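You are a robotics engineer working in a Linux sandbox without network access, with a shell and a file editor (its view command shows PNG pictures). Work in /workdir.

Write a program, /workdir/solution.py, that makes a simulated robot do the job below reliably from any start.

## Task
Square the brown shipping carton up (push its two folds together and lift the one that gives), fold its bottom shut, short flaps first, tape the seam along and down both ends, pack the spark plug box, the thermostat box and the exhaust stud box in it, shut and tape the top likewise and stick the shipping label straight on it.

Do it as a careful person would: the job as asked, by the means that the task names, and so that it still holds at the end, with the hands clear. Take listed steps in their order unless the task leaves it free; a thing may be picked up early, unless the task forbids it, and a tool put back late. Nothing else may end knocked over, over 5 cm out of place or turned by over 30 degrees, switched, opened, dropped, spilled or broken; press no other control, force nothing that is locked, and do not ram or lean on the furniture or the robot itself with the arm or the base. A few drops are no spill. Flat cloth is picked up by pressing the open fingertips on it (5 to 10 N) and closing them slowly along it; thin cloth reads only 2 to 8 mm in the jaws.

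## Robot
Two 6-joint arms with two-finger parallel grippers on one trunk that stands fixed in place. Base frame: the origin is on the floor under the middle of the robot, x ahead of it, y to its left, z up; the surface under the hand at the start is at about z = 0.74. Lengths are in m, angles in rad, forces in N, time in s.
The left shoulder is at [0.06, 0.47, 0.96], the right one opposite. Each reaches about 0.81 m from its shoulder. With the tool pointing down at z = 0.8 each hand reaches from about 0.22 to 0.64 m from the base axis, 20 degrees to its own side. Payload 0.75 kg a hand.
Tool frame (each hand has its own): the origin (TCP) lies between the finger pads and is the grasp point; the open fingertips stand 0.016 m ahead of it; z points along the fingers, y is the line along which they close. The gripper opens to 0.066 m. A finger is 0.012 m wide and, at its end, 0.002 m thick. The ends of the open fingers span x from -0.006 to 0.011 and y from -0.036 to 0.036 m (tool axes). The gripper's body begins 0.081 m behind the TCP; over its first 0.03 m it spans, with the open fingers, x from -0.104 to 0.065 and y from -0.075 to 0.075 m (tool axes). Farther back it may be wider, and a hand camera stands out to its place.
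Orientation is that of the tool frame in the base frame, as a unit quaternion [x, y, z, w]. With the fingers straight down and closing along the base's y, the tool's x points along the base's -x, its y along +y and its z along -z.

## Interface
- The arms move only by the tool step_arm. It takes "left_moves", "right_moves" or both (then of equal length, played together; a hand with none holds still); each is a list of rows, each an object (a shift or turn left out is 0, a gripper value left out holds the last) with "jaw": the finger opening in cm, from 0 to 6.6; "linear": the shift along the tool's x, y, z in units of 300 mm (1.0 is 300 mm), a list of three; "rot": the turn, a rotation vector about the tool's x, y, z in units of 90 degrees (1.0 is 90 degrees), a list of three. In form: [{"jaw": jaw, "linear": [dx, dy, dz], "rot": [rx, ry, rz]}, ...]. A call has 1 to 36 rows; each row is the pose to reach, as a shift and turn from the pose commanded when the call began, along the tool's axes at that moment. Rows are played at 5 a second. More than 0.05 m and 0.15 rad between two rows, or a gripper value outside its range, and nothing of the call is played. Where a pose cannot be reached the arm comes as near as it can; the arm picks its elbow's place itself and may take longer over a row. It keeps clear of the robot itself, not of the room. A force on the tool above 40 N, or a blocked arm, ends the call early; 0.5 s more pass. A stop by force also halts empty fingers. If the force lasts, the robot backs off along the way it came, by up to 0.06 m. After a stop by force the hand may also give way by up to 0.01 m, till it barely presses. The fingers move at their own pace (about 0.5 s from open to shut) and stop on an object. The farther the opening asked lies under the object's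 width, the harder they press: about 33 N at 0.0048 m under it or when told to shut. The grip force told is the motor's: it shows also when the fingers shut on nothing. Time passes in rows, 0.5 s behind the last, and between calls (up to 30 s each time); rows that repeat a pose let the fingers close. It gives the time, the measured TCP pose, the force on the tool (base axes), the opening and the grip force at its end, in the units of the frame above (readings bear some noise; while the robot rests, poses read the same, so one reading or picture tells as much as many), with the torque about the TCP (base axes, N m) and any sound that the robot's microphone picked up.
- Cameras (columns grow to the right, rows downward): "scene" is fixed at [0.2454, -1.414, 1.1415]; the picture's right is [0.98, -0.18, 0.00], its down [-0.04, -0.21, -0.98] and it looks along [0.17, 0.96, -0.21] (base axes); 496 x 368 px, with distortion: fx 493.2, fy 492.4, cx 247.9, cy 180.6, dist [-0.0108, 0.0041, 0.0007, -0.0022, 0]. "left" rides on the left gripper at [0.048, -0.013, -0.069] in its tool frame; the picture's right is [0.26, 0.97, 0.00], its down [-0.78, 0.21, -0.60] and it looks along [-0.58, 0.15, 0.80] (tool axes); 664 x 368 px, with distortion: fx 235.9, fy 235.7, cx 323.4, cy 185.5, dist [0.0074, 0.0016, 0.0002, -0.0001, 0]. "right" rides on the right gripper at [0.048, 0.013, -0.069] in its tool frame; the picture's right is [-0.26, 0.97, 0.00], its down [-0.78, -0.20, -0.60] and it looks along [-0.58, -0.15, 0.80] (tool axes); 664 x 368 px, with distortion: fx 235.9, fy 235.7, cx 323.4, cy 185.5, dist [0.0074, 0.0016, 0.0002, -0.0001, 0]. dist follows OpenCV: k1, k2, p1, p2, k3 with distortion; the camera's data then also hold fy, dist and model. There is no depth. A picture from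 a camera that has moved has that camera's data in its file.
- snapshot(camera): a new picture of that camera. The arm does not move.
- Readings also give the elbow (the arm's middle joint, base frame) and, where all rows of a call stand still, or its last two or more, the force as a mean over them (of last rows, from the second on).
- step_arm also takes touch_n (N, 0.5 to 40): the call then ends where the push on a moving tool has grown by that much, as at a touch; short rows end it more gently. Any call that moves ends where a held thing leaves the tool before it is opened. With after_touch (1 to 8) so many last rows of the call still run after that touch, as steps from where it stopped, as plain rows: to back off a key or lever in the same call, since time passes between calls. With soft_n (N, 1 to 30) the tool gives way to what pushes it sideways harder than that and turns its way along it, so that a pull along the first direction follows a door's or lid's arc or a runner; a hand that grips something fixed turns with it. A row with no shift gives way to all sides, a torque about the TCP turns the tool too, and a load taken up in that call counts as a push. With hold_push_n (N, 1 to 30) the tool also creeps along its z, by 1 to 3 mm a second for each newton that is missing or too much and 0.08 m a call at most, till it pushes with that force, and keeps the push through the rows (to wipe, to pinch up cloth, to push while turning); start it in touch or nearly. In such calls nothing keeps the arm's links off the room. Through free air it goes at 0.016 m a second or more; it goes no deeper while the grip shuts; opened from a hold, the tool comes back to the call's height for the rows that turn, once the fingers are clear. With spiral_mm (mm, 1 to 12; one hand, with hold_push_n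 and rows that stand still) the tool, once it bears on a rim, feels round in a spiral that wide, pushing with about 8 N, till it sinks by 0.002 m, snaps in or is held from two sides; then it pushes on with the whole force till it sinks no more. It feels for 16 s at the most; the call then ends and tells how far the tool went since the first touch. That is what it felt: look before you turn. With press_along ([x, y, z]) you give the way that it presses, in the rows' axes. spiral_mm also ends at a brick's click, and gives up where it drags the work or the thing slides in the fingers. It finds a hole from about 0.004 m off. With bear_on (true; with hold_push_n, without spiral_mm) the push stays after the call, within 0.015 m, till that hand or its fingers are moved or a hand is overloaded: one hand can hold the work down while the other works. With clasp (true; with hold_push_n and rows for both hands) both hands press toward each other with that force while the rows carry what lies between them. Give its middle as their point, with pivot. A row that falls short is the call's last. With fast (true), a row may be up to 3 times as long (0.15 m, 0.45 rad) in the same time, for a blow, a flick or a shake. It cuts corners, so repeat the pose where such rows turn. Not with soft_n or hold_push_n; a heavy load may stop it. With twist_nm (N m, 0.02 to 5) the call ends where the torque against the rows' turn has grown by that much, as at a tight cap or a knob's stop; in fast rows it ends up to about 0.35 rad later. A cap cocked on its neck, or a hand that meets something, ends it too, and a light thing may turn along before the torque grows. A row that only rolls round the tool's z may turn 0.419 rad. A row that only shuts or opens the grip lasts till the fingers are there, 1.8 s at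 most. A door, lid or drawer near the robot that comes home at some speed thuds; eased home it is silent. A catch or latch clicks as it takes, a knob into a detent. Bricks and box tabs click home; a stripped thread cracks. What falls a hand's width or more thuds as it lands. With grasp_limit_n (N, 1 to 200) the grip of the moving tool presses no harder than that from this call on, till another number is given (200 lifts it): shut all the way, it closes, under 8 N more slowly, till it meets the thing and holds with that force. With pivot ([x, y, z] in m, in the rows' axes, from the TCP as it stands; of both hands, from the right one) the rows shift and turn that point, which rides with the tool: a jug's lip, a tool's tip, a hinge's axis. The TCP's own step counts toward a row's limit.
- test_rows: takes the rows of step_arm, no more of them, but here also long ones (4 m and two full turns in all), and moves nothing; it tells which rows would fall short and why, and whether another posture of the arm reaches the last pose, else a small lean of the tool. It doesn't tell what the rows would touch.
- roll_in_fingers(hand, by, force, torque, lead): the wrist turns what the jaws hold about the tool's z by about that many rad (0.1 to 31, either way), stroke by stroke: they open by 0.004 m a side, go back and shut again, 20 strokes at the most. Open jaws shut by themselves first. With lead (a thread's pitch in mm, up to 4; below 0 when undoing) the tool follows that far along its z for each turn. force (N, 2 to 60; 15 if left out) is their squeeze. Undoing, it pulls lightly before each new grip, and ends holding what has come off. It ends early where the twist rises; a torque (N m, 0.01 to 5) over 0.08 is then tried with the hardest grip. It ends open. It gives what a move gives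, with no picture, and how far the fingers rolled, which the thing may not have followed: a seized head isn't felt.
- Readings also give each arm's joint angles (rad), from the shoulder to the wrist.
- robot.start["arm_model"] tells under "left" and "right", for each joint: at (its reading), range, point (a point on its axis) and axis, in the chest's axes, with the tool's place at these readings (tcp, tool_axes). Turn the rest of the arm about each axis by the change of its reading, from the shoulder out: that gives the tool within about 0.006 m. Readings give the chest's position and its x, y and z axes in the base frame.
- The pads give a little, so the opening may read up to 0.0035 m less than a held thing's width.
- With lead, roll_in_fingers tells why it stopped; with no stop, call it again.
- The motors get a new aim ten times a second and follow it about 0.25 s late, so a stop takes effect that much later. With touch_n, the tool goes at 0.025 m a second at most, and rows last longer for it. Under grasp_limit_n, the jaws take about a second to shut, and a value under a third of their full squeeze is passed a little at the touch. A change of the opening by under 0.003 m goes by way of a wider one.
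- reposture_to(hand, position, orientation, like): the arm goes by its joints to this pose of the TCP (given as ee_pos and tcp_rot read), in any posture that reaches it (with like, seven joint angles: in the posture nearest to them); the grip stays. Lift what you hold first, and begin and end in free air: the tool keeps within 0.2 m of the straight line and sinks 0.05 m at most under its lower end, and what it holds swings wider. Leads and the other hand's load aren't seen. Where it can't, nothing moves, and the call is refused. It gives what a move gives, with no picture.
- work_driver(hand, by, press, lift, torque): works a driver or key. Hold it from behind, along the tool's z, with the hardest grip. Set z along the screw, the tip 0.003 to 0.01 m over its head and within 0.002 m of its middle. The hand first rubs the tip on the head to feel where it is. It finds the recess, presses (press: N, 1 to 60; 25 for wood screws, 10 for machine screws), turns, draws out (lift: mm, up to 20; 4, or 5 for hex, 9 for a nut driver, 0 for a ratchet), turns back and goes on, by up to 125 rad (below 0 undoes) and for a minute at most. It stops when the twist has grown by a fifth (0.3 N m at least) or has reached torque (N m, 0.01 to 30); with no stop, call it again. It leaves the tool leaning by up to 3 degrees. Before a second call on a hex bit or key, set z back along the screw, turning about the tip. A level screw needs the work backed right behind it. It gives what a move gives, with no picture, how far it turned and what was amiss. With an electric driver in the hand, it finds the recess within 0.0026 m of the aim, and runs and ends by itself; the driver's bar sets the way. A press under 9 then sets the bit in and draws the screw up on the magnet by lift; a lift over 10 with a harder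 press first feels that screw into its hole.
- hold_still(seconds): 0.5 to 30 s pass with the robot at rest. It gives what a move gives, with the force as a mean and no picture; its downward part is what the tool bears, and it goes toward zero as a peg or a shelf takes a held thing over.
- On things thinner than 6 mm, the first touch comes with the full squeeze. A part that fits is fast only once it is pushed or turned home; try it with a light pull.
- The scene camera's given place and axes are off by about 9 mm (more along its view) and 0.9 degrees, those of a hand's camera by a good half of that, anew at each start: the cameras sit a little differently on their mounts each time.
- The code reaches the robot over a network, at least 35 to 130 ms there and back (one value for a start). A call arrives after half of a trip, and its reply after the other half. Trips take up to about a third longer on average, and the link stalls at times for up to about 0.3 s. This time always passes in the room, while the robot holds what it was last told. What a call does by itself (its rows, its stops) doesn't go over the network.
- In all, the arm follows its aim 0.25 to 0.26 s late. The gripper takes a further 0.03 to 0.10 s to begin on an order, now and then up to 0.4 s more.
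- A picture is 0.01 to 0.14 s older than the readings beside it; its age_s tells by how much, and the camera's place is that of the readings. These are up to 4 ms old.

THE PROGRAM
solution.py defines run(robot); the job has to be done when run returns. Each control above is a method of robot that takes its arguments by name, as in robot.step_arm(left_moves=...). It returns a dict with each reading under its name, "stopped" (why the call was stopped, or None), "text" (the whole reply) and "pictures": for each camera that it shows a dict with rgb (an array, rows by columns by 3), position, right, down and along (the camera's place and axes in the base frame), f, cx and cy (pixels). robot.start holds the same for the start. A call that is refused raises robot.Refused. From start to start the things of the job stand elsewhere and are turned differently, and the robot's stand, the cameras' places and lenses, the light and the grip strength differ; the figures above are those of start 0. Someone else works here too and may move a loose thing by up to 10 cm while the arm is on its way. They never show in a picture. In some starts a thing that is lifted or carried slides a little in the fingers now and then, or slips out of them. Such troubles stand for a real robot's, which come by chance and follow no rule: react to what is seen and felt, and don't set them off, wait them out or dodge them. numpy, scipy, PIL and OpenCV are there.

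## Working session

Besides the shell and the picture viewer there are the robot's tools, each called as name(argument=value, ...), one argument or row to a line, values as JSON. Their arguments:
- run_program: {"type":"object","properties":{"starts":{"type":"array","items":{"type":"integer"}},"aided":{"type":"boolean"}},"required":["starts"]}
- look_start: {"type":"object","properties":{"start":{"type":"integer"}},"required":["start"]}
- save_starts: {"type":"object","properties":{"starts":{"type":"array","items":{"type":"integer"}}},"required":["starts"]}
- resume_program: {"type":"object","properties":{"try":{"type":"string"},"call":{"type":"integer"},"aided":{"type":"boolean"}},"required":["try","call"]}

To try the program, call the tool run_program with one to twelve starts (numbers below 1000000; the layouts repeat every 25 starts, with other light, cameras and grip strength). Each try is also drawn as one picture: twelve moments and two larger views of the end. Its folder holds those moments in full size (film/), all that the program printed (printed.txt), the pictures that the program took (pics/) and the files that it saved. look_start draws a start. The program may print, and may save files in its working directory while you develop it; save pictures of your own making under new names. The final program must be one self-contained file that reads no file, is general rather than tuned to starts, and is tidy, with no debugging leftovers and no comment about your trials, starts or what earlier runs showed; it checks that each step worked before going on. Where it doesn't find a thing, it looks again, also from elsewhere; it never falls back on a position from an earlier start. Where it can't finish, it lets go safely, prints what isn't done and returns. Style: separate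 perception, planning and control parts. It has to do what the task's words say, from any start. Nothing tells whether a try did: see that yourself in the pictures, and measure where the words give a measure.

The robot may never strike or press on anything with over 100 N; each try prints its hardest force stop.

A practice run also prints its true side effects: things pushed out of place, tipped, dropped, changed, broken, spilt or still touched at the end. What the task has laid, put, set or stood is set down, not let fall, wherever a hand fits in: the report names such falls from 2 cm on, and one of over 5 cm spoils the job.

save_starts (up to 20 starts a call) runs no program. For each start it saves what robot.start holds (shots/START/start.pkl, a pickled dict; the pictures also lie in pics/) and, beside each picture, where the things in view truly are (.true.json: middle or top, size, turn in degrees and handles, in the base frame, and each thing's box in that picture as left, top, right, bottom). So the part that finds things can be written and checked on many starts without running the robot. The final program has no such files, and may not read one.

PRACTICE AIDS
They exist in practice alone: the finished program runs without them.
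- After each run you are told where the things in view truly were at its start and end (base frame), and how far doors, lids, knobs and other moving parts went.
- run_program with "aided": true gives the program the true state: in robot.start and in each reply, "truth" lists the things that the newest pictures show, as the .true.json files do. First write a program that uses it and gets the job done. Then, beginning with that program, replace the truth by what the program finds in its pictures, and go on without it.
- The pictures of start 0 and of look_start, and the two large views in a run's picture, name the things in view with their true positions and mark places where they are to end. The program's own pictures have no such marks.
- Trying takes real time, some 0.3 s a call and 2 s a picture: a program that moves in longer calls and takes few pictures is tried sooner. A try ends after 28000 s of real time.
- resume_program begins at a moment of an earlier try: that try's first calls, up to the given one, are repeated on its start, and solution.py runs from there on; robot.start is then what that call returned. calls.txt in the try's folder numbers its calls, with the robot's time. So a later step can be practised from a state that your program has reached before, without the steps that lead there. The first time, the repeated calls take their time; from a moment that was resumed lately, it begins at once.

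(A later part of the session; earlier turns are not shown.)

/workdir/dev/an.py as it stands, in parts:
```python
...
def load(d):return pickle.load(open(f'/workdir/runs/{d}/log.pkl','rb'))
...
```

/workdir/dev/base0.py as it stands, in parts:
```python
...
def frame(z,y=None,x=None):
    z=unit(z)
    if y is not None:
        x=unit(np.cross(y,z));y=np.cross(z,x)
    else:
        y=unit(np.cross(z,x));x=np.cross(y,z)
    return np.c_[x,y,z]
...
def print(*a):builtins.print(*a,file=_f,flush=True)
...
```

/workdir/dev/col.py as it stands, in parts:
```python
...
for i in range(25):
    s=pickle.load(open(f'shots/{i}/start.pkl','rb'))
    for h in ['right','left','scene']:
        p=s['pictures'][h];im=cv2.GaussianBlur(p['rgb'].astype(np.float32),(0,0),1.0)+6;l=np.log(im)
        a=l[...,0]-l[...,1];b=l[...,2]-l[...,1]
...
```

View /workdir/v/a.png

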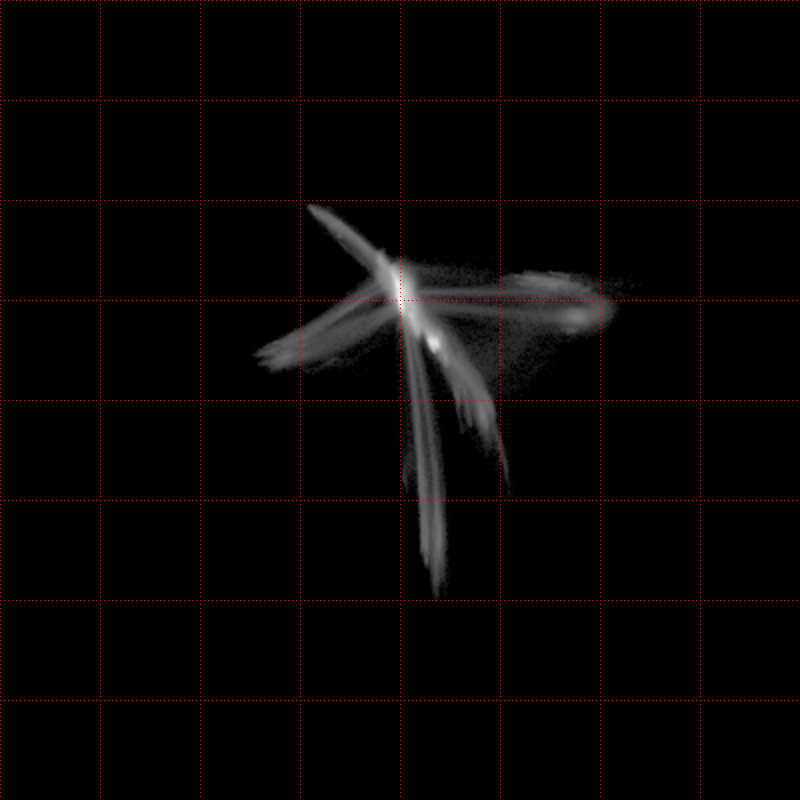

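```bash
cd /workdir; mkdir -p src; cat > src/a_head.py <<'E'
"""Erect, tape, pack, close and label a shipping carton with two arms.

Parts: geometry and kinematics, perception, planning, control, and the job's steps.
Lengths are in metres and angles in radians, in the robot's base frame.
"""
import cv2
import numpy as np
from scipy.optimize import least_squares
from scipy.spatial.transform import Rotation

# =============================================================================
# Geometry
# =============================================================================

DEG = np.pi / 180
EX, EY, EZ = np.eye(3)
TABLE = 0.74

# The carton: inside length and width, board, the creases' distance from its middle, flaps.
LENGTH, WIDTH, BOARD = 0.22, 0.15, 0.0035
LONG_CREASE, SHORT_CREASE, FLAP, SLOT = 0.0507, 0.0468, 0.0763, 0.003


def vec(*values):
    return np.array(values, float)


def unit(v):
    v = np.asarray(v, float)
    return v / np.linalg.norm(v)


def wrap(angle, period=2 * np.pi):
    return (angle + period / 2) % period - period / 2


def rot_x(a):
    c, s = np.cos(a), np.sin(a)
    return np.array([[1, 0, 0], [0, c, -s], [0, s, c]])


def rot_y(a):
    c, s = np.cos(a), np.sin(a)
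    return np.array([[c, 0, s], [0, 1, 0], [-s, 0, c]])


def rot_z(a):
    c, s = np.cos(a), np.sin(a)
    return np.array([[c, -s, 0], [s, c, 0], [0, 0, 1]])


def rot(vector):
    return cv2.Rodrigues(np.array(vector, float))[0]


def rot_vector(matrix):
    return Rotation.from_matrix(matrix).as_rotvec()


def axes(z, x=None, y=None):
    """The frame with this z whose x (or y) is nearest to the one given."""
    z = unit(z)
    y = unit(np.cross(z, np.cross(y, z) if x is None else x))
    return np.column_stack([np.cross(y, z), y, z])


def heading(v):
    return np.arctan2(v[1], v[0])


def direction(azimuth, dip=0.0):
    return vec(np.cos(azimuth) * np.cos(dip), np.sin(azimuth) * np.cos(dip), -np.sin(dip))


class Pose:
    """A rigid placement; calling it maps local points to the outer frame."""

    def __init__(self, p=(0, 0, 0), R=None):
        self.p = np.array(p, float)
        self.R = np.eye(3) if R is None else R

    def __call__(self, points):
        return np.asarray(points, float) @ self.R.T + self.p

    def __matmul__(self, other):
        return Pose(self(other.p), self.R @ other.R)

    def __add__(self, shift):
        return Pose(self.p + shift, self.R)

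    def inverse(self):
        return Pose(-self.p @ self.R, self.R.T)

    def local(self, points):
        return (np.asarray(points, float) - self.p) @ self.R

    def toward(self, other, share):
        turn = rot_vector(self.R.T @ other.R)
        return Pose(self.p + share * (other.p - self.p), self.R @ rot(share * turn))

    def gap(self, other):
        cosine = (np.trace(self.R.T @ other.R) - 1) / 2
        return np.linalg.norm(other.p - self.p), np.arccos(np.clip(cosine, -1, 1))

    @property
    def yaw(self):
        return heading(self.R[:, 0])


def on_table(x, y, yaw, height=0.0):
    return Pose((x, y, TABLE + height), rot_z(yaw))


class Failure(Exception):
    """A step of the job could not be done."""

E
cat > src/b_kin.py <<'E'

# =============================================================================
# Kinematics
# =============================================================================

UPPER_ARM, FOREARM, HAND = vec(0.0596, 0, 0.3), 0.3, 0.2
JOINT_MARGIN = 0.13
FINGERTIP = vec(0.003, 0, 0.016)
JAW_OPEN = 0.066
CAMERA_MOUNT = {"left": Pose((0.048, -0.013, -0.0695), rot((-0.5439, -0.418, 1.264))),
                "right": Pose((0.048, 0.013, -0.0703), rot((-0.448, -0.5821, 1.7595)))}


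def six(values):
    """The robot lists seven joints, of which the third is fixed."""
    return np.delete(np.array(values, float), 2, axis=0)


class Chain:
    """One arm's geometry, with the errors of its joint readings and of its camera's mount."""

    def __init__(self, name, start):
        model = start["arm_model"][name]
        self.name = name
        self.side = 1.0 if name == "left" else -1.0
        self.mirror = np.diag([1.0, -self.side, 1.0])
        self.shoulder = np.round(np.add(model["point"][1], start["chest position"]), 3)
        self.low, self.high = (six(model["range"]) + [JOINT_MARGIN, -JOINT_MARGIN]).T
        self.errors = np.zeros(12)
        self.white = None
        self.finger_mask = None

    def links(self, q):
        """Elbow, wrist and tool pose at these joint angles."""
        R = rot_z(q[0]) @ rot_y(q[1])
        elbow = R @ UPPER_ARM
        R = R @ rot_y(q[2] - np.pi / 2)
        wrist = elbow + R[:, 0] * FOREARM
        R = R @ rot_x(q[3]) @ rot_y(q[4]) @ rot_x(q[5]) @ rot_y(np.pi / 2)
        m, s = self.mirror, self.shoulder
        return m @ elbow + s, m @ wrist + s, Pose(m @ (wrist + R[:, 2] * HAND) + s, m @ R @ m)

    def tool(self, q):
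        return self.links(q)[2]

    def solve(self, pose, near=None):
        """Joint angles for a tool pose (the wrist bent downward unless near says otherwise), or None."""
        R = self.mirror @ pose.R @ self.mirror
        w = self.mirror @ (pose.p - self.shoulder) - R[:, 2] * HAND
        out, upper = np.hypot(w[0], w[1]), np.linalg.norm(UPPER_ARM)
        span = np.hypot(out, w[2])
        if not 0.1 < span < upper + FOREARM - 0.004:
            return None
        rise = np.arctan2(w[2], out) + np.arccos((upper**2 + span**2 - FOREARM**2) / (2 * upper * span))
        dip = np.arctan2(upper * np.sin(rise) - w[2], out - upper * np.cos(rise))
        lean = np.arctan2(UPPER_ARM[2], UPPER_ARM[0]) - rise
        W = (rot_z(heading(w)) @ rot_y(dip)).T @ R @ rot_y(-np.pi / 2)
        found = [vec(heading(w), lean, dip + np.pi / 2 - lean, np.arctan2(s * W[1, 0], -s * W[2, 0]),
                     s * np.arccos(np.clip(W[0, 0], -1, 1)), np.arctan2(s * W[0, 1], s * W[0, 2])) for s in (1, -1)]
        q = found[0] if near is None else min(found, key=lambda q: np.abs(wrap(q - near)).sum())
        return q if (q > self.low).all() and (q < self.high).all() else None

    def mount(self, errors=None):
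        e = self.errors if errors is None else errors
        nominal = CAMERA_MOUNT[self.name]
        return Pose(nominal.p + e[6:9], rot(e[9:]) @ nominal.R)

    def camera(self, reading, errors=None):
        e = self.errors if errors is None else errors
        return self.tool(reading + e[:6]) @ self.mount(e)

E
cat > src/c_view.py <<'E'

# =============================================================================
# Perception: pictures, colours and edges
# =============================================================================

# Log colour ratios (red/green, blue/green) beside the table's: hue, its tolerance, least and most strength.
COLOURS = {"card": (-52, 17, 0.17, 0.43), "tape": (-55, 16, 0.47, 1.6), "red": (-2, 16, 0.45, 2.0),
           "yellow": (-84, 10, 0.55, 2.5), "green": (-155, 22, 0.3, 2.0), "blue": (134, 14, 0.42, 2.0)}


def square(size):
    return np.ones((size, size), np.uint8)


def opened(mask, size):
    return cv2.morphologyEx(mask.astype(np.uint8), cv2.MORPH_OPEN, square(size)) > 0


def closed(mask, size):
    return cv2.morphologyEx(mask.astype(np.uint8), cv2.MORPH_CLOSE, square(size)) > 0


def grown(mask, size):
    return cv2.dilate(mask.astype(np.uint8), square(size)) > 0


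def sample(image, pixels):
    """Interpolated values at pixels (..., 2); 0 outside the picture."""
    grid = np.clip(pixels, -9, 9999).astype(np.float32).reshape(len(pixels), -1, 2)
    values = cv2.remap(np.asarray(image, np.float32), grid, None, cv2.INTER_LINEAR)
    return values.reshape(pixels.shape[:-1] + image.shape[2:])


class View:
    """A hand camera's picture with the joint readings that place it."""

    def __init__(self, picture, chain, reading):
        self.chain, self.reading = chain, reading
        self.rgb = cv2.GaussianBlur(picture["rgb"].astype(np.float32), (0, 0), 0.7)
        self.focal = vec(picture["f"], picture.get("fy", picture["f"]))
        self.centre = vec(picture["cx"], picture["cy"])
        self.dist = np.array(picture.get("dist", np.zeros(5)), float)
        self.size = vec(*self.rgb.shape[1::-1])
        self.log = np.log(self.rgb + 6)
        if chain.white is None:
            chain.white = self._table_colour()

    @property
    def pose(self):
        return self.chain.camera(self.reading)

    def project(self, points, pose=None):
        X = (pose or self.pose).local(points)
        depth = np.maximum(X[..., 2], 1e-3)
        x, y = np.clip(X[..., 0] / depth, -30, 30), np.clip(X[..., 1] / depth, -30, 30)
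        k1, k2, p1, p2, _ = self.dist
        r = np.minimum(x * x + y * y, 4.0)
        gain = 1 + k1 * r + k2 * r * r + 2 * p1 * y + 2 * p2 * x
        return np.stack([x * gain + p2 * r, y * gain + p1 * r], -1) * self.focal + self.centre

    def rays(self, pixels):
        K = np.array([[self.focal[0], 0, self.centre[0]], [0, self.focal[1], self.centre[1]], [0, 0, 1]])
        flat = cv2.undistortPoints(np.array(pixels, float).reshape(-1, 1, 2), K, self.dist)[:, 0]
        return np.column_stack([flat, np.ones(len(flat))]) @ self.pose.R.T

    def on_plane(self, pixels, point, normal=EZ):
        rays, eye = self.rays(pixels), self.pose.p
        return eye + rays * ((point - eye) @ normal / (rays @ normal))[:, None]

    def shows(self, pixels, border=3):
        return ((pixels > border) & (pixels < self.size - 1 - border)).all(-1)

    def _table_colour(self):
        """The colour ratios of the bright surface straight below the camera."""
        x, y = np.meshgrid(np.arange(0.3, 0.62, 0.005), self.pose.p[1] + np.arange(-0.35, 0.35, 0.005))
        pixels = self.project(np.stack([x, y, 0 * x + TABLE], -1))
        values = sample(self.log, pixels)[self.shows(pixels)]
        low, high = np.percentile(values[:, 1], [75, 95])
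        red, green, blue = values[(values[:, 1] >= low) & (values[:, 1] <= high)].T
        return vec(np.median(red - green), np.median(blue - green))

    def chroma(self):
        ratios = self.log[..., [0, 2]] - self.log[..., [1]] - self.chain.white.astype(np.float32)
        return cv2.GaussianBlur(ratios, (0, 0), 0.8)

    def mask(self, colour):
        hue, tolerance, least, most = COLOURS[colour]
        a, b = np.moveaxis(self.chroma(), -1, 0)
        strength = np.hypot(a, b)
        return ((np.abs(wrap(np.arctan2(b, a) - hue * DEG)) < tolerance * DEG) & (strength > least)
                & (strength < most) & (self.rgb.max(2) > 45))

    def robot_mask(self):
        """Wide, dark and colourless patches: the robot's own parts."""
        grey = np.linalg.norm(cv2.GaussianBlur(self.chroma(), (0, 0), 1.5) - vec(-0.04, 0.12), axis=2) < 0.17
        dark = opened(grey & (self.rgb[..., 1] < 0.42 * np.percentile(self.rgb[..., 1], 90)), 7)
        return grown(dark, 7)

    def normals(self, points, tangents, pose=None):
        """Pixels of edge points and the unit normals to the right of the edges' run."""
        pixels = self.project(points, pose)
        run = self.project(points + 1e-3 * tangents, pose) - pixels
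        run /= np.linalg.norm(run, axis=1, keepdims=True) + 1e-9
        return pixels, np.column_stack([run[:, 1], -run[:, 0]])


def edge_points(segments, spacing):
    """Points along segments, with the segments' directions."""
    points, tangents = [], []
    for a, b in np.array(segments, float):
        count = max(2, int(np.linalg.norm(b - a) / spacing))
        points.append(a + np.outer((np.arange(count) + 0.5) / count, b - a))
        tangents.append(np.tile(unit(b - a), (count, 1)))
    return np.vstack(points), np.vstack(tangents)


def find_steps(image, pixels, normals, reach):
    """Along each normal, the place within reach where the image rises most, and that rise."""
    spans = (2, 4) if reach < 8 else (4, 8, 12)
    offsets = np.arange(-reach - 3, reach + 3.1, 0.25)
    profile = sample(image, pixels[:, None] + normals[:, None] * offsets[:, None])
    end = len(offsets) - 12
    rise = np.mean([profile[:, 12 + k:end + k] - profile[:, 12 - k:end - k] for k in spans], 0)
    best = (rise * (1 - 0.25 * np.abs(offsets[12:end]) / reach)).argmax(1)
    return pixels + normals * offsets[12 + best][:, None], rise[np.arange(len(best)), best]


def robust_fit(misfit, start, expected, spread, scale):
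    """Parameters that minimise a misfit with outliers, each held near its expected value."""
    def residuals(x):
        e = misfit(x) / scale
        return np.concatenate([np.sign(e) * np.sqrt(np.log1p(e * e)) * 0.5, (x - expected) / spread])
    return least_squares(residuals, start, x_scale=spread, max_nfev=12).x


class TopView:
    """Pictures laid onto a level plane, as a map whose rows run along x and columns along y."""

    def __init__(self, height, cell=0.004, x=(0.1, 0.9), y=(-0.9, 0.7)):
        self.cell = cell
        gx, gy = np.meshgrid(np.arange(*x, cell), np.arange(*y, cell), indexing="ij")
        self.points = np.stack([gx, gy, 0 * gx + TABLE + height], -1)

    def votes(self, views, mask_of):
        """+1 where the views that see a cell all show the mask there, -1 where none does, 0 unseen."""
        total, seen = 0.0, 0.0
        for view in views:
            pixels = view.project(self.points)
            clear = sample(~view.robot_mask(), pixels)
            total = total + clear * (2 * sample(mask_of(view), pixels) - 1)
            seen = seen + clear
        return (total / np.maximum(seen, 1)).astype(np.float32)

    def best(self, votes, weight_of, radius, yaws):
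        """The place where a pattern, given as a weight of its own x and y, fits best, and the fit (to 1)."""
        cells = int(radius / self.cell)
        dx, dy = np.mgrid[-cells:cells + 1, -cells:cells + 1] * self.cell
        found = []
        for yaw in yaws:
            c, s = np.cos(yaw), np.sin(yaw)
            pattern = weight_of(c * dx + s * dy, c * dy - s * dx).astype(np.float32)
            fit = cv2.filter2D(votes, -1, pattern / np.abs(pattern).sum(), borderType=cv2.BORDER_CONSTANT)
            at = np.unravel_index(fit.argmax(), fit.shape)
            found.append((float(fit[at]), *self.points[at][:2], yaw))
        fit, *place = max(found)
        return vec(*place), fit


def framed(x, y, half_x, half_y, rim):
    """Weight 1 in a rectangle and -1 in a rim round it."""
    inner = (np.abs(x) < half_x) & (np.abs(y) < half_y)
    return 2.0 * inner - ((np.abs(x) < half_x + rim) & (np.abs(y) < half_y + rim))

E
cat > dev/fing.py <<'E'
import pickle,glob
exec(''.join(open(f).read() for f in sorted(glob.glob('src/[abc]_*.py'))))
np.set_printoptions(precision=4,suppress=True,linewidth=200)
def model(g):
    x0,sl,x1,y0,y1=g;S=[]
    for s in(1,-1):
        P=[(x0-sl*.055,s*y1,.016-.055),(x0-sl*.002,s*y0,.014),(x0+.0015,s*y0,.016),(x0+.008,s*y0,.016)]
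        for a,b,n in((P[0],P[1],20),(P[2],P[3],8)):
            if s<0:a,b=b,a
            S.append((np.linspace(a,b,n),np.tile(unit(np.subtract(b,a)),(n,1))))
    return np.vstack([s[0] for s in S]),np.vstack([s[1] for s in S])
g=vec(-.002,.17,0,.033,.033);obs=[]
for i in range(25):
    s=pickle.load(open(f'shots/{i}/start.pkl','rb'))
    for h in('left','right'):
        ch=Chain(h,s);ch.white=vec(0,0);v=View(s['pictures'][h],ch,None);im=np.clip(v.log[...,1],np.log(40),np.log(110))
        dark=opened(v.rgb.max(2)<62,5);P,T=model(g);e=np.zeros(6);mount=lambda e:ch.mount(np.r_[np.zeros(6),e])
        best=[]
        for d in np.mgrid[-12:13:1.5,-12:13:1.5,-12:13:1.5].reshape(3,-1).T*1e-3:best.append(d)
        best=np.array(best);u,n=v.normals(P,T,mount(e));U=v.project(P[None]-best[:,None],mount(e))
        sc=(sample(im,U+3*n)-sample(im,U-3*n))*v.shows(U,5);e[:3]=best[sc.sum(1).argmax()]
        for w in(7,4,3):
            u,n=v.normals(P,T,mount(e));m,r=find_steps(v.rgb[...,1],u,n,w);ok=(r>8)&v.shows(m,6)
            f=lambda e:((v.project(P[ok],mount(e))-m[ok])*n[ok]).sum(1)
            e=robust_fit(f,e,np.zeros(6),vec(.004,.004,.004,.006,.006,.006),.5)
        obs.append((v,ch,ok,m,n,e))
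        if i in(7,16,20):print(i,h,ok.sum(),np.median(abs(f(e))).round(2),e[:3]*1e3,e[3:]/DEG)
def res(x):
    P,T=model(g+x[:5]);o=[x[:5]*10]
    for k,(v,ch,ok,m,n,e) in enumerate(obs):
        e=x[5+6*k:11+6*k];d=((v.project(P[ok],ch.mount(np.r_[np.zeros(6),e]))-m[ok])*n[ok]).sum(1)/.4
        o+=[np.sign(d)*np.sqrt(np.log1p(d*d)),e/vec(.004,.004,.004,.006,.006,.006)]
    return np.concatenate(o)
r=least_squares(res,np.r_[np.zeros(5),np.concatenate([o[5] for o in obs])],x_scale=.003,max_nfev=8);E=r.x[5:].reshape(-1,6)
print(g+r.x[:5],E.mean(0),E.std(0),np.abs(E).max(0));print(E[[14,15,32,33,40,41]]*1e3)
E
time python3 dev/fing.py
```

```text
7 left 56 0.23 [-1.6566  2.9455 -1.4327] [ 0.4539 -0.0983 -0.0222]
7 right 56 0.24 [-2.1335 -2.0446 -0.8183] [-0.7769 -0.093   0.2034]
16 left 56 0.34 [-0.2065 -1.4282  0.5082] [ 1.0158 -0.1441 -0.3902]
16 right 56 0.28 [ 5.6466  2.8626 -9.5299] [-0.4013 -0.2085  0.1729]
20 left 56 0.47 [-3.5683 -0.9851 -1.6076] [ 0.9124 -0.1321 -0.2877]
20 right 56 0.03 [-5.4324 -5.6401  6.1782] [-0.2753 -0.2239  0.1049]
[-0.0011  0.3176 -0.      0.0327  0.0368] [ 0.     -0.0002  0.0007 -0.0005  0.      0.0005] [0.0036 0.003  0.0052 0.0044 0.004  0.0037] [0.01   0.0069 0.0158 0.0114 0.0129 0.0082]
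[[-1.195   1.6928 -0.2714 -7.6542 -5.2511  3.3966]
 [-1.8401 -0.6529  0.2389  2.7265 -1.9393  0.7563]
 [-0.4113 -2.7395  1.276   2.4577  3.5043 -4.2552]
 [ 5.3678  3.5649 -8.8373  1.5975  0.4147  0.28  ]
 [-3.154  -1.876  -0.5412  2.9487 -4.5783  3.2085]
 [-5.2636 -5.0932  7.1238  3.6117 -8.478  -2.8609]]
real	0m10.542s
user	0m11.879s
sys	0m0.469s
```

```bash
cd /workdir; cat > src/d_calib.py <<'E'

# =============================================================================
# Perception: the flat carton, and the arms' calibration on it
# =============================================================================
# The flat carton's frame: origin in its middle on the table, x from the low fold to the raised one.

FLAT_HALF = (LENGTH + WIDTH) / 2
FLAT_TOP = 2 * BOARD + WIDTH * np.sin(2 * DEG)
ERROR_SPREAD = np.concatenate([vec(0.7, 0.4, 0.4, 2, 2, 3) * DEG, [0.004, 0.004, 0.006], [0.005] * 3])


def flat_outline():
    """Edge points of the flat carton's upper layer, their directions, and which of them line a slot."""
    low, high, crease = -FLAT_HALF, FLAT_HALF, WIDTH - FLAT_HALF
    short, long = SHORT_CREASE + FLAP, LONG_CREASE + FLAP
    runs = [[(low + 0.001, 0), (low + 0.001, 0.045)], [(high - 0.001, 0.049), (high - 0.001, 0)],
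            [(low + SLOT, 0.05), (low + SLOT, short), (crease - SLOT, short), (crease - SLOT, 0.056)],
            [(crease + SLOT, 0.056), (crease + SLOT, long), (high - SLOT, long), (high - SLOT, 0.054)]]
    runs += [[(x, -y) for x, y in run[::-1]] for run in runs]
    runs = [[(x, y, np.interp(x, [low, crease], [2 * BOARD, FLAT_TOP])) for x, y in run] for run in runs]
    points, tangents = edge_points([pair for run in runs for pair in zip(run, run[1:])], 0.007)
    return points, tangents, (np.abs(points[:, 0] - crease) < 0.004) & (np.abs(tangents[:, 1]) > 0.9)


def finger_outline():
    """Edge points of the open fingers that the hand's camera sees against the room, in the tool frame."""
    sides = [[(-0.0186, 0.0368, -0.039), (-0.0017, 0.0328, 0.014)], [(0.0004, 0.0327, 0.016), (0.007, 0.0327, 0.016)]]
    sides += [[(x, -y, z) for x, y, z in side[::-1]] for side in sides]
    parts = [edge_points([side], spacing) for side, spacing in zip(sides, [0.003, 0.0008] * 2)]
    return np.vstack([p for p, _ in parts]), np.vstack([t for _, t in parts])


def find_flat_carton(views):
    """The flat carton's rough x, y and yaw, or None."""
    top = TopView(0.01, cell=0.005)
    place, fit = top.best(top.votes(views, lambda view: view.mask("card")),
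                          lambda x, y: framed(x, y, FLAT_HALF, 0.125, 0.025), 0.26, np.arange(-180, 0, 3) * DEG)
    return place if fit > 0.55 else None


class Matches:
    """Model points with the edges found for them in one view."""

    def __init__(self, view, points, pixels, normals):
        self.view, self.points, self.pixels, self.normals = view, points, pixels, normals

    def misfit(self, camera):
        """Distances in pixels, for a camera pose given in the points' frame."""
        return ((self.view.project(self.points, camera) - self.pixels) * self.normals).sum(1)


def match_flat_carton(view, carton):
    """Follow the flat carton's outline in one view, from a rough pose; None if too little of it shows."""
    points, tangents, slot = flat_outline()
    camera = carton.inverse() @ view.pose
    card, hidden = view.mask("card"), view.robot_mask()
    x, y = np.meshgrid(np.arange(-0.21, 0.211, 0.01), np.arange(-0.15, 0.151, 0.01))
    grid, weight = np.stack([x, y, 0 * x + 0.01], -1), framed(x, y, FLAT_HALF, 0.125, 1)
    votes = cv2.blur((2.0 * card - 1).astype(np.float32) * ~hidden, (5, 5))
    tries = [Pose((dx, dy, 0), rot_z(turn)) @ camera for dx in np.arange(-0.04, 0.041, 0.008)
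             for dy in np.arange(-0.04, 0.041, 0.008) for turn in np.arange(-8, 9, 4) * DEG]
    camera = max(tries, key=lambda c: (sample(votes, view.project(grid, c)) * weight).sum())
    inside = view.project(grid[weight > 0], camera)
    inside = inside[sample(card, inside) > 0.9]
    if len(inside) < 300:
        return None
    colour = np.median(sample(view.rgb, inside), 0)
    unlike = np.minimum(np.linalg.norm(view.rgb - colour, axis=2) / np.linalg.norm(colour), 0.4)
    for reach in (20, 12, 7, 4, 3):
        pixels, normals = view.normals(points, tangents, camera)
        pixels, rise = find_steps(unlike, pixels, normals, reach)
        good = (rise > 0.08) & view.shows(pixels, 5) & (sample(hidden, pixels) == 0) & (~slot | (reach < 5))
        found = Matches(view, points[good], pixels[good], normals[good])
        e = robust_fit(lambda e: found.misfit(Pose(e[:3], rot(e[3:])) @ camera), np.zeros(6), 0,
                       vec(0.01, 0.01, 0.005, 0.02, 0.02, 0.03), max(0.5, reach / 6))
        camera = Pose(e[:3], rot(e[3:])) @ camera
    return found if (np.abs(found.misfit(camera)) < 1).sum() > 75 else None


def match_fingers(views):
    """Find the open fingers' outline, which is all that stays dark in these views of one camera."""
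    view, chain = views[0], views[0].chain
    points, tangents = finger_outline()
    bright = np.mean([v.rgb[..., 1] for v in views], 0)
    shifts = np.mgrid[-15:16:1.5, -12:13:1.5, -21:22:1.5].reshape(3, -1).T * 1e-3
    nominal = CAMERA_MOUNT[chain.name]
    _, normals = view.normals(points, tangents, nominal)
    pixels, level = view.project(points - shifts[:, None], nominal), np.log(bright + 20)
    contrast = (sample(level, pixels + 3 * normals) - sample(level, pixels - 3 * normals)) * view.shows(pixels, 5)
    errors = np.concatenate([np.zeros(6), shifts[contrast.sum(1).argmax()], np.zeros(3)])
    for reach in (6, 3):
        pixels, normals = view.normals(points, tangents, chain.mount(errors))
        pixels, rise = find_steps(bright, pixels, normals, reach)
        good = (rise > 5) & view.shows(pixels, 7)
        found = Matches(view, points[good], pixels[good], normals[good])
        errors = robust_fit(lambda e: found.misfit(chain.mount(e)), errors, 0, ERROR_SPREAD, 0.5)
    return found


class Calibration:
    """Fits both arms' joint and camera errors, and the flat carton's places, to all outlines seen."""

    def __init__(self, chains):
        self.chains = chains
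        self.places = []
        self.outlines = []
        self.fingers = []

    @property
    def carton(self):
        return on_table(*self.places[-1])

    def add(self, view):
        found = match_flat_carton(view, self.carton)
        if found:
            self.outlines.append((found, len(self.places) - 1))
        return bool(found)

    def solve(self):
        """Update errors and places; gives for each outline the share of its points that fit."""
        def misfits(x):
            errors = {chain: x[12 * i:12 * i + 12] for i, chain in enumerate(self.chains)}
            cartons = [on_table(*place).inverse() for place in x[24:].reshape(-1, 3)]
            return ([m.misfit(cartons[k] @ m.view.chain.camera(m.view.reading, errors[m.view.chain]))
                     for m, k in self.outlines]
                    + [m.misfit(m.view.chain.mount(errors[m.view.chain])) for m in self.fingers])

        x = np.concatenate([chain.errors for chain in self.chains] + self.places)
        expected = np.concatenate([np.zeros(24)] + self.places)
        spread = np.concatenate([ERROR_SPREAD] * 2 + [vec(0.05, 0.05, 0.2)] * len(self.places))
        for scale in (6.0, 1.5, 0.8):
            x = robust_fit(lambda x: np.concatenate(misfits(x)), x, expected, spread, scale)
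        for i, chain in enumerate(self.chains):
            chain.errors = x[12 * i:12 * i + 12]
        self.places = list(x[24:].reshape(-1, 3))
        return np.array([np.mean(np.abs(e) < 1.5) for e in misfits(x)[:len(self.outlines)]])

E
cat > src/m_ctrl.py <<'E'

# =============================================================================
# Control
# =============================================================================

ROW_TIME, ROWS_A_CALL = 0.2, 36
FAST, BRISK, SLOW, CREEP = 0.2, 0.12, 0.06, 0.025
TURN_RADIUS = 0.3


class Blocked(Failure):
    """A move was stopped or fell short."""


class Arm:
    """One arm's aim and the command that leads its soft, sticking joints there."""

    def __init__(self, name, start):
        self.name = name
        self.chain = Chain(name, start)
        self.read(start)
        self.jaw = JAW_OPEN
        self.lead = np.array([[-2.5, -50, -7, -3, -3.5, -2], [2.5, 11, 7, 3, 3.5, 2]]) * 1e-3
        self.aim_where_it_is()

    def read(self, reply):
        self.reading = six(reply[self.name + "_joint angles"])
        self.read_pose = Pose(reply[self.name + "_ee_pos"], Rotation.from_quat(reply[self.name + "_tcp_rot"]).as_matrix())
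        self.force = np.array(reply[self.name + "_wrist_force"])
        self.opening = reply[self.name + "_gripper_width"]

    def aim_where_it_is(self):
        self.sent = self.queued = self.read_pose
        self.goal = self.reading.copy()
        self.sense = np.zeros(6)

    @property
    def pose(self):
        return self.chain.tool(self.reading + self.chain.errors[:6])

    @property
    def joints(self):
        return self.goal + self.chain.errors[:6]

    @property
    def aim(self):
        return self.chain.tool(self.joints)

    def _lead_scale(self):
        """Lifting the shoulder takes the more lead the farther out the wrist is."""
        scale = np.ones((2, 6))
        scale[0, 1] = np.hypot(*(self.chain.links(self.goal)[1] - self.chain.shoulder)[:2])
        return scale

    def command(self, joints):
        """Take these joint angles as the aim; gives the pose to command for them."""
        goal = joints - self.chain.errors[:6]
        self.sense = np.clip(self.sense + (goal - self.goal) / 0.0012, -1, 1)
        self.goal = goal
        back, forth = self.lead * self._lead_scale()
        return self.chain.tool(goal + back + (forth - back) * (self.sense + 1) / 2)

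    def learn(self, gain):
        """After a move in free air, adapt the leads to how far the joints have stayed behind."""
        behind, scale = np.clip(self.goal - self.reading, -0.03, 0.03), self._lead_scale()
        for j in np.flatnonzero(np.abs(self.sense) > 0.9):
            way = int(self.sense[j] > 0)
            self.lead[way, j] += gain * behind[j] / scale[way, j]
            if j > 2:
                self.lead[1 - way, j] += 0.7 * gain * behind[j]

    def track(self, path):
        """A path as a function from its share to joint angles. It is a Pose to reach in a straight line,
        a list of them, a function from the share to a Pose, or a Swing."""
        start, first = self.aim, self.joints
        if isinstance(path, Swing):
            last = self.reach(path.pose)
            return lambda share: first + share * (last - first)
        if not callable(path):
            path = polyline([start] + (path if isinstance(path, list) else [path]))
        return lambda share: self.reach(path(share))

    def reach(self, pose):
        joints = self.chain.solve(pose)
        if joints is None:
            raise Failure(f"the {self.name} arm cannot reach {np.round(pose.p, 3)}")
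        return joints


class Swing:
    """A pose to be reached by turning all joints evenly."""

    def __init__(self, pose):
        self.pose = pose


def stride(a, b):
    shift, turn = a.gap(b)
    return max(shift, turn * TURN_RADIUS)


def polyline(poses):
    marks = np.cumsum([0] + [stride(a, b) + 1e-9 for a, b in zip(poses, poses[1:])])

    def path(share):
        at = np.interp(share * marks[-1], marks, np.arange(len(poses)))
        k = min(int(at), len(poses) - 2)
        return poses[k].toward(poses[k + 1], at - k)
    return path


class Controller:
    """Plays paths of true tool poses on the robot and takes its pictures."""

    def __init__(self, robot):
        self.robot = robot
        self.left, self.right = self.arms = [Arm(name, robot.start) for name in ("left", "right")]
        self.rows = []

    def _read(self, reply):
        for arm in self.arms:
            arm.read(reply)

    def look(self, arm):
        self.play()
        return View(self.robot.snapshot(camera=arm.name)["pictures"][arm.name], arm.chain, arm.reading)

    def queue(self, paths, speed=BRISK, jaws=None):
        """Add rows for paths that run together, {arm: path}, easing in and out."""
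        tracks = {arm: arm.track(path) for arm, path in paths.items()}
        shares = np.linspace(0, 1, 49)
        steps = np.full(48, 1e-9)
        for arm, track in tracks.items():
            joints = np.array([track(share) for share in shares])
            if np.abs(np.diff(np.vstack([arm.joints, joints]), axis=0)).max() > 0.7:
                raise Failure(f"the {arm.name} wrist would have to flip")
            poses = [arm.chain.tool(q) for q in joints]
            steps = np.max([steps, [stride(a, b) for a, b in zip(poses, poses[1:])],
                            0.15 * np.abs(np.diff(joints, axis=0)).max(1)], 0)
        marks = np.concatenate([[0], np.cumsum(steps)])
        count = int(np.ceil(marks[-1] / (speed * ROW_TIME))) + (2 if marks[-1] > 0.012 else 0)
        pace = np.minimum(1, np.minimum(np.arange(1, count + 1) / 2, np.arange(count, 0, -1) ** 1.5 / 6))
        for arm, jaw in (jaws or {}).items():
            arm.jaw = jaw
        for share in np.interp(np.cumsum(pace) / pace.sum() * marks[-1], marks, shares):
            self._add_row({arm: arm.command(track(share)) for arm, track in tracks.items()})

    def _add_row(self, commands):
        gaps = [arm.queued.gap(pose) for arm, pose in commands.items()]
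        parts = 1 + int(max([max(shift / 0.049, turn / 0.148) for shift, turn in gaps], default=0))
        for k in range(parts, 0, -1):
            for arm, pose in commands.items():
                arm.queued = arm.queued.toward(pose, 1 / k)
            self.rows.append([(arm.queued, arm.jaw) for arm in self.arms])

    def play(self, **options):
        """Play the queued rows."""
        rows, self.rows = self.rows, []
        while rows:
            call, rows = rows[:ROWS_A_CALL], rows[ROWS_A_CALL:]
            moves = {}
            for arm, column in zip(self.arms, zip(*call)):
                steps = [(arm.sent.inverse() @ pose, jaw) for pose, jaw in column]
                moves[arm.name + "_moves"] = [{"jaw": round(100 * jaw, 3), "linear": (step.p / 0.3).tolist(),
                                               "rot": (rot_vector(step.R) / (90 * DEG)).tolist()} for step, jaw in steps]
            reply = self.robot.step_arm(**moves, **options)
            self._read(reply)
            for arm, (pose, _) in zip(self.arms, call[-1]):
                arm.sent = pose
            trouble = reply["stopped"] or next((reply[key] for key in reply if "out of reach" in key), None)
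            if trouble:
                for arm in self.arms:
                    arm.aim_where_it_is()
                raise Blocked(trouble)

    def move(self, paths, speed=BRISK, jaws=None, **options):
        self.queue(paths, speed, jaws)
        self.play(**options)

    def travel(self, paths, speed=FAST, jaws=None, within=None):
        """A move through free air; with a tolerance, it is corrected until the tools are within it."""
        self.move(paths, speed, jaws)
        for _ in range(3):
            for arm in paths:
                arm.learn(0.8 if within else 0.4)
            paths = [arm for arm in paths if within and arm.pose.gap(arm.aim)[0] > within]
            if not paths:
                break
            for arm in paths:
                behind = arm.goal - arm.reading
                arm.sense = np.where(np.abs(behind) > 0.002, np.sign(behind), arm.sense)
            self._add_row({arm: arm.command(arm.joints) for arm in paths})
            self.play()

    def grip(self, jaws, **options):
        for arm, jaw in jaws.items():
            arm.jaw = jaw
        self._add_row({})
        self._add_row({})
        self.play(**options)

E
cat > src/h_plan.py <<'E'

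# =============================================================================
# Planning
# =============================================================================

def pointing(azimuth, dip, roll=0.0):
    """Tool axes with z along azimuth and dip; at roll 0 the camera is on the lower or near side."""
    return rot_z(azimuth) @ rot_y(np.pi / 2 + dip) @ rot_z(roll)


def tips_at(point, R):
    """The tool pose that has the middle between the fingertips at a point."""
    return Pose(point - R @ FINGERTIP, R)


def rest_pose(chain):
    return Pose(chain.shoulder + vec(0.27, -0.04 * chain.side, 0.1), pointing(-0.2 * chain.side, 85 * DEG))


def viewpoint(chain, target, distance, R):
    """The tool pose with these axes from which the camera sees the target just past the fingertips."""
    sight = R @ unit((-0.3, 0.1 * chain.side, 0.95))
    return Pose(target - distance * sight - R @ CAMERA_MOUNT[chain.name].p, R)


def calibration_poses(chain, target, count):
    """Reachable views of the target whose joint angles differ as much as they can, in a short order."""
    toward = heading(target - chain.shoulder)
    options = []
    for turn in (-0.6, -0.3, 0, 0.3, 0.6):
        for dip in vec(55, 70, 85, 100, 115) * DEG:
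            for roll in (-2.4, -1.6, -0.8, 0, 0.8, 1.6, 2.4):
                for distance in (0.27, 0.37):
                    pose = viewpoint(chain, target, distance, pointing(toward + turn, dip, roll))
                    q = chain.solve(pose)
                    steep = (pose @ chain.mount()).p[2] - target[2] > 0.7 * distance
                    if (q is not None and steep and 0.4 < q[4] < 1.9 and abs(q[3]) < 1.2 and q[2] > 0.6
                            and pose.p[2] > TABLE + 0.17 and 0.25 < pose.p[0] < 0.5):
                        options.append((q * vec(2, 2, 2, 1.5, 1.5, 0.6), pose))
    chosen = options[:1]
    while options and len(chosen) < count:
        chosen.append(max(options, key=lambda o: min(np.linalg.norm(o[0] - c[0]) for c in chosen)))
    return [pose for _, pose in sorted(chosen, key=lambda o: o[0][5])]

E
cat > src/p_job.py <<'E'

# =============================================================================
# The job
# =============================================================================

class Job:
    def __init__(self, robot):
        self.control = Controller(robot)
        self.left, self.right = self.arms = self.control.arms
        self.calibration = Calibration([arm.chain for arm in self.arms])
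        self.survey = []

    def rest(self, *arms):
        self.control.travel({arm: Swing(rest_pose(arm.chain)) for arm in arms})

    def calibrate(self):
        control, calibration = self.control, self.calibration
        for y in (0.45, 0.2):
            control.travel({arm: Swing(Pose((0.36, (y - 0.07 * arm.chain.side) * arm.chain.side, 1.07), pointing(0, 100 * DEG)))
                            for arm in self.arms})
            self.survey += [control.look(arm) for arm in self.arms]
        place = find_flat_carton(self.survey[1::2])
        if place is None:
            raise Failure("the flat carton is nowhere to be seen")
        calibration.places.append(place)
        for arm, other in (self.arms, self.arms[::-1]):
            views = []
            for pose in calibration_poses(arm.chain, calibration.carton.p + 0.03 * arm.chain.side * EY, 6):
                control.travel({arm: Swing(pose), other: Swing(rest_pose(other.chain))})
                views.append(control.look(arm))
                calibration.add(views[-1])
            calibration.fingers.append(match_fingers(views))
            self.survey += views
        fits = calibration.solve()
        note("calibration", fits, calibration.places, *[np.r_[a.chain.errors[:6] / DEG, a.chain.errors[6:] * 1e3].round(1) for a in self.arms])

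E
cat > dev/harness.py <<'E'

# ---- development harness ----
import pickle, os, builtins, traceback, sys, time, types
np.set_printoptions(precision=4, suppress=True, linewidth=220)
_out = open('out.txt', 'a')
class Spy:
    def __init__(s, robot):
        s._r = robot; s.start = robot.start; s.Refused = robot.Refused; s.n = 0; s.log = []; s.last = robot.start; s.T = {}; s.t = robot.start.get('time_s', 0)
        s.upd(robot.start)
    def upd(s, r):
        for x in r.get('truth', []): s.T[x['name'].replace('brown shipping ', '').replace('carton ', '')] = dict(x, n=s.n)
    def __getattr__(s, name):
        def call(**k):
            r = getattr(s._r, name)(**k); s.n += 1; s.upd(r)
            if 'time_s' in r: s.last = r; s.t = r['time_s']
            for key, v in r.items():
                if key not in s.start and key not in ('taken', 'stops so far', 'truth') and 'allow a turn' not in key and 'mean' not in key: note('!!', key, v)
            e = dict(n=s.n, kind=name, r=r, state={k: v for k, v in s.last.items() if k not in ('truth', 'pictures', 'text')}, args=k)
            if JOB: e['aim'] = {a.name: a.joints for a in JOB.arms}; e['errors'] = {a.name: a.chain.errors.copy() for a in JOB.arms}; e['white'] = {a.name: a.chain.white for a in JOB.arms}
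            s.log.append(e)
            return r
        return call
JOB = SPY = None
def note(*a): builtins.print('[%d %.0fs]' % (SPY.n, SPY.t), *a, file=_out, flush=True)
def scene(): JOB.control.play(); SPY.snapshot(camera='scene')
def st(tag, *arms):
    for a in arms or JOB.arms:
        note(tag, a.name[0], 'tip', a.pose(FINGERTIP).round(3), 'err', ((a.pose.p - a.aim.p) * 1e3).round(1), 'F', a.force, 'w', a.opening)
def angles(tag=''):
    T = {k: v for k, v in SPY.T.items() if v['n'] == SPY.n}
    c = T.get('carton', {})
    note(tag, c.get('centre'), c.get('yaw'), c.get('tilt'), ' '.join('%s=%.0f' % (''.join(w[0] for w in k.split()), v['now']) for k, v in sorted(T.items(), key=lambda i: i[0].split()[1:]) if 'now' in v))
class _P(pickle.Pickler):
    def persistent_id(s, o):
        if o is SPY: return 'spy'
        if isinstance(o, (type, types.FunctionType)) and globals().get(o.__name__) is o and o.__module__ == Pose.__module__: return 'g:' + o.__name__
class _U(pickle.Unpickler):
    def persistent_load(s, i): return SPY if i == 'spy' else globals()[i[2:]]
def checkpoint(name):
    JOB.control.play()
    if SPY.log and SPY.log[-1]['kind'] == 'snapshot': SPY.hold_still(seconds=0.5)
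    with open('ck_%s.pkl' % name, 'wb') as f: _P(f).dump((JOB, SPY.n, SPY.T))
    note('CHECKPOINT', name); builtins.print('ck', name, SPY.n)
def run(robot):
    global JOB, SPY
    SPY = Spy(robot); stages = list(STAGES)
    if robot.start.get('time_s', 1) > 0:
        JOB, SPY.n, SPY.T = _U(open('/workdir/runs/%s/ck_%s.pkl' % RESUME, 'rb')).load()
        if RESUME[1] in stages: stages = stages[stages.index(RESUME[1]) + 1:]
    else: JOB = Job(SPY)
    try:
        for name in stages:
            t = time.process_time()
            (getattr(JOB, name) if hasattr(JOB, name) else lambda: globals()[name](JOB))()
            note('cpu', round(time.process_time() - t, 1)); checkpoint(name)
    except Exception:
        note(traceback.format_exc()); builtins.print(traceback.format_exc()[-500:])
        for c in ('scene', 'left', 'right'): SPY.snapshot(camera=c)
    finally:
        pickle.dump(SPY.log, open('log.pkl', 'wb'))
E
cat > mk.sh <<'E'
#!/bin/bash
# usage: mk.sh "stage stage ..." [rundir checkpoint]
cd /workdir; cat src/*.py dev/harness.py dev/exp.py > solution.py
echo "STAGES='$1'.split();RESUME=('$2','$3')" >> solution.py
python3 -m py_compile solution.py && [ -n "$2" ] && grep "CHECKPOINT $3\$" runs/$2/out.txt; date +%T
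E
chmod +x mk.sh; cat > dev/exp.py <<'E'
def sq1(J):
    c=J.control;L,R=J.arms;C=J.calibration.carton;az=C.yaw
    note(SPY.T['back wall']['centre'],C((0.075,0,0)))
    RL=pointing(az,50*DEG);RR=pointing(az+np.pi,50*DEG,90*DEG)
    if R.chain.solve(tips_at(C((FLAT_HALF,0,0.01)),RR)) is None:note('other roll');RR=pointing(az+np.pi,50*DEG,-90*DEG)
    jaw=0.026
    def right(p):
        up=RR[:,1]*np.sign(RR[2,1]);return tips_at(C(p)+up*jaw/2,RR)
    left=lambda p:Pose(C(p)-RL@vec(.009,0,.016),RL)
    c.travel({L:Swing(left((-FLAT_HALF-.02,0,.1))),R:Swing(right((FLAT_HALF+.015,0,.14)))},jaws={L:0.06,R:jaw})
    c.travel({L:left((-FLAT_HALF-.02,0,.012)),R:right((FLAT_HALF+.015,0,.012))},BRISK,within=.0015);st('above')
    c.move({L:left((-FLAT_HALF-.02,0,.0005)),R:right((FLAT_HALF+.015,0,.002))},CREEP);st('down');c.look(L);c.look(R);scene()
    c.move({L:left((-FLAT_HALF-.007,0,.0005)),R:right((FLAT_HALF-.007,0,.002))},CREEP);st('touch');c.look(L);c.look(R);scene();angles()
    piv=vec(FLAT_HALF-WIDTH,0,BOARD)
    arc=lambda a:right(piv+WIDTH*vec(np.cos(a),0,np.sin(a))+vec(-.007,0,-.0067))
    A=vec(2,12,30,60,90,110)*DEG
    for a,b in zip(A,A[1:]):
        c.move({R:lambda s:arc(a+s*(b-a))},SLOW);st('arc %.0f'%(b/DEG));c.look(R);scene();angles()
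    for a,b in ((110,95),(95,80),(80,60),(60,40)):
        c.move({R:lambda s:arc((a+s*(b-a))*DEG)},SLOW);angles('back %d'%b)
    scene();angles();SPY.hold_still(seconds=10);angles()
E
./mk.sh "calibrate sq1"
```

```text
21:36:45
```

run_program(
  starts=[14],
  aided=true,
)

```text
start 14: the program ran to its end; ended at 62 s after 35 calls; force stops 0; side effects: none; picture: runs/006_start14/film.png
truly, at the start (base frame, m): brown shipping carton middle [0.38, -0.102, 0.742], turned -72.0 degrees; spark plug box middle [0.412, 0.134, 0.76], turned -172.0 degrees; brown shipping carton inside top [0.338, -0.117, 0.818], turned -72.0 degrees; thermostat box middle [0.337, 0.244, 0.76], turned -13.0 degrees; exhaust stud box middle [0.561, 0.061, 0.755], turned 36.0 degrees; shipping label middle [0.55, 0.197, 0.815], turned -88.0 degrees; brown shipping carton left wall middle [0.369, -0.069, 0.748], turned to 2.0 degrees (shut 90.0, open 0.0); brown shipping carton left bottom flap middle [0.288, -0.096, 0.748], turned to 0.0 degrees (shut 90.0, open 0.0); brown shipping carton front bottom flap middle [0.296, -0.131, 0.742], turned to 0.0 degrees (shut 90.0, open 0.0); brown shipping carton left top flap middle [0.449, -0.042, 0.748], turned to 0.0 degrees (shut 90.0, open 0.0); brown shipping carton front top flap middle [0.464, -0.074, 0.742], turned to 0.0 degrees (shut 90.0, open 0.0); brown shipping carton back wall middle [0.427, -0.245, 0.751], turned to 178.0 degrees (shut 90.0, open 0.0); brown shipping carton back bottom flap middle [0.343, -0.273, 0.751], turned to 0.0 degrees (shut 90.0, open 0.0); brown shipping carton back top flap middle [0.512, -0.216, 0.751], turned to 0.0 degrees (shut 90.0, open 0.0); brown shipping carton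 right wall middle [0.439, -0.278, 0.744], turned to 2.0 degrees (shut 90.0, open 0.0); brown shipping carton right bottom flap middle [0.358, -0.305, 0.744], turned to -0.0 degrees (shut 90.0, open 0.0)
truly, at the end (base frame, m): brown shipping carton middle [0.38, -0.102, 0.742], turned -72.0 degrees; spark plug box middle [0.412, 0.134, 0.76], turned -172.0 degrees; brown shipping carton inside top [0.338, -0.117, 0.818], turned -72.0 degrees; thermostat box middle [0.337, 0.244, 0.76], turned -13.0 degrees; exhaust stud box middle [0.561, 0.061, 0.755], turned 36.0 degrees; shipping label middle [0.55, 0.197, 0.815], turned -88.0 degrees; brown shipping carton left wall middle [0.369, -0.069, 0.748], turned to 2.0 degrees (shut 90.0, open 0.0); brown shipping carton left bottom flap middle [0.288, -0.096, 0.748], turned to 0.0 degrees (shut 90.0, open 0.0); brown shipping carton left top flap middle [0.449, -0.042, 0.748], turned to 0.0 degrees (shut 90.0, open 0.0); brown shipping carton right wall middle [0.439, -0.278, 0.744], turned to 2.0 degrees (shut 90.0, open 0.0); red tape gun middle [0.404, -0.486, 0.769], turned 10.0 degrees; brown shipping carton back wall middle [0.427, -0.245, 0.751], turned to 178.0 degrees (shut 90.0, open 0.0); brown shipping carton right top flap middle [0.519, -0.251, 0.744], turned to -0.0 degrees (shut 90.0, open 0.0); brown shipping carton right bottom flap middle [0.358, -0.305, 0.744], turned to -0.0 degrees (shut 90.0, open 0.0); brown shipping carton front bottom flap middle [0.296, -0.131, 0.742], turned to 0.0 degrees (shut 90.0, open 0.0); brown shipping carton front top flap middle [0.464, -0.074, 0.742], turned to 0.0 degrees (shut 90.0, open 0.0)
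truly, parts that move: brown shipping carton left wall turns from 90 (shut) to 0 (open) degrees: 2 at the start, 2 to 2 on the way, 2 at the end; brown shipping carton left bottom flap turns from 90 (shut) to 0 (open) degrees: 0 at the start, 0 to 0 on the way, 0 at the end; brown shipping carton front bottom flap turns from 90 (shut) to 0 (open) degrees: 0 at the start, 0 to 0 on the way, 0 at the end; brown shipping carton left top flap turns from 90 (shut) to 0 (open) degrees: 0 at the start, 0 to 0 on the way, 0 at the end; brown shipping carton front top flap turns from 90 (shut) to 0 (open) degrees: 0 at the start, 0 to 0 on the way, 0 at the end; brown shipping carton back wall turns from 90 (shut) to 0 (open) degrees: 178 at the start, 178 to 178 on the way, 178 at the end; brown shipping carton back bottom flap turns from 90 (shut) to 0 (open) degrees: 0 at the start, 0 to 0 on the way, 0 at the end; brown shipping carton back top flap turns from 90 (shut) to 0 (open) degrees: 0 at the start, 0 to 0 on the way, 0 at the end
ck calibrate 31
([track(share) for share in shares])
                       ~~~~~^^^^^^^
  File "solution.py", line 622, in <lambda>
    return lambda share: self.reach(path(share))
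                                    ~~~~^^^^^^^
  File "solution.py", line 83, in __call__
    return np.asarray(points, float) @ self.R.T + self.p
           ~~~~~~~~~~~~~~~~~~~~~~~~~~^~~~~~~~~~
ValueError: matmul: Input operand 0 does not have enough dimensions (has 0, gufunc core with signature (n?,k),(k,m?)->(n?,m?) requires 1)
```

```bash
cd /workdir; sed -i 's/        if not callable(path):/        if isinstance(path, (Pose, list)):/' src/m_ctrl.py; head -8 runs/006_start14/out.txt | cut -c1-400; cat > dev/dry.py <<'E'
import os,sys,pickle
os.makedirs('/tmp/dry',exist_ok=True);os.chdir('/tmp/dry');open('out.txt','w')
G={'__name__':'sol'};exec(compile(open('/workdir/solution.py').read(),'/workdir/solution.py','exec'),G)
import numpy as np
d,ck=G['RESUME'];L=pickle.load(open(f'/workdir/runs/{d}/log.pkl','rb'))
class Fake:
    Refused=RuntimeError
    start=dict(L[-1]['state'],pictures={})
    t=1.
    def step_arm(s,**k):
        r=dict(s.start);s.t+=0.6+0.2*len(k.get('left_moves',[]));r['time_s']=s.t;r['stopped']=None
        for a in G['JOB'].arms:
            r[a.name+'_joint angles']=list(np.insert(a.goal,2,0));r[a.name+'_gripper_width']=max(a.jaw,float(os.environ.get('W',0.003)))
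        return r
    hold_still=step_arm
    def snapshot(s,camera):
        for e in L[::-1]:
            if camera in e['r']['pictures']:return e['r']
        return dict(pictures=pickle.load(open('/workdir/shots/0/start.pkl','rb'))['pictures'])
G['run'](Fake());print(open('out.txt').read()[-int(os.environ.get('N',60)):])
E
./mk.sh "calibrate sq1" 006_start14 calibrate; python3 dev/dry.py
```

```text
[30 54s] calibration [0.8857 0.9422 0.9878 0.9694 0.9262 0.6824 0.9935 0.9338 0.947  0.922  0.9735] [array([ 0.405 , -0.1738, -1.2512])] [ 1.5  0.5 -0.6 -3.6 -0.9 -0.7 -1.1  2.9  1.4  4.2  1.4 -0.4] [ 0.3 -0.1  0.2 -1.6 -0.6  5.   0.3  5.3  9.9 -3.6  5.9  2.6]
[30 54s] cpu 3.0
[31 56s] CHECKPOINT calibrate
[31 56s] [0.427, -0.245, 0.751] [ 0.4285 -0.245   0.74  ]
[32 62s] Traceback (most recent call last):
  File "solution.py", line 832, in run
    (getattr(JOB, name) if hasattr(JOB, name) else lambda: globals()[name](JOB))()
    ~~~~~~~~~~~~~~~~~~~~~~~~~~~~~~~~~~~~~~~~~~~~~~~~~~~~~~~~~~~~~~~~~~~~~~~~~~~~^^
[31 56s] CHECKPOINT calibrate
21:39:46
ck sq1 62
]  None None None 
[62 31s] cpu 0.2
[62 31s] CHECKPOINT sq1
```

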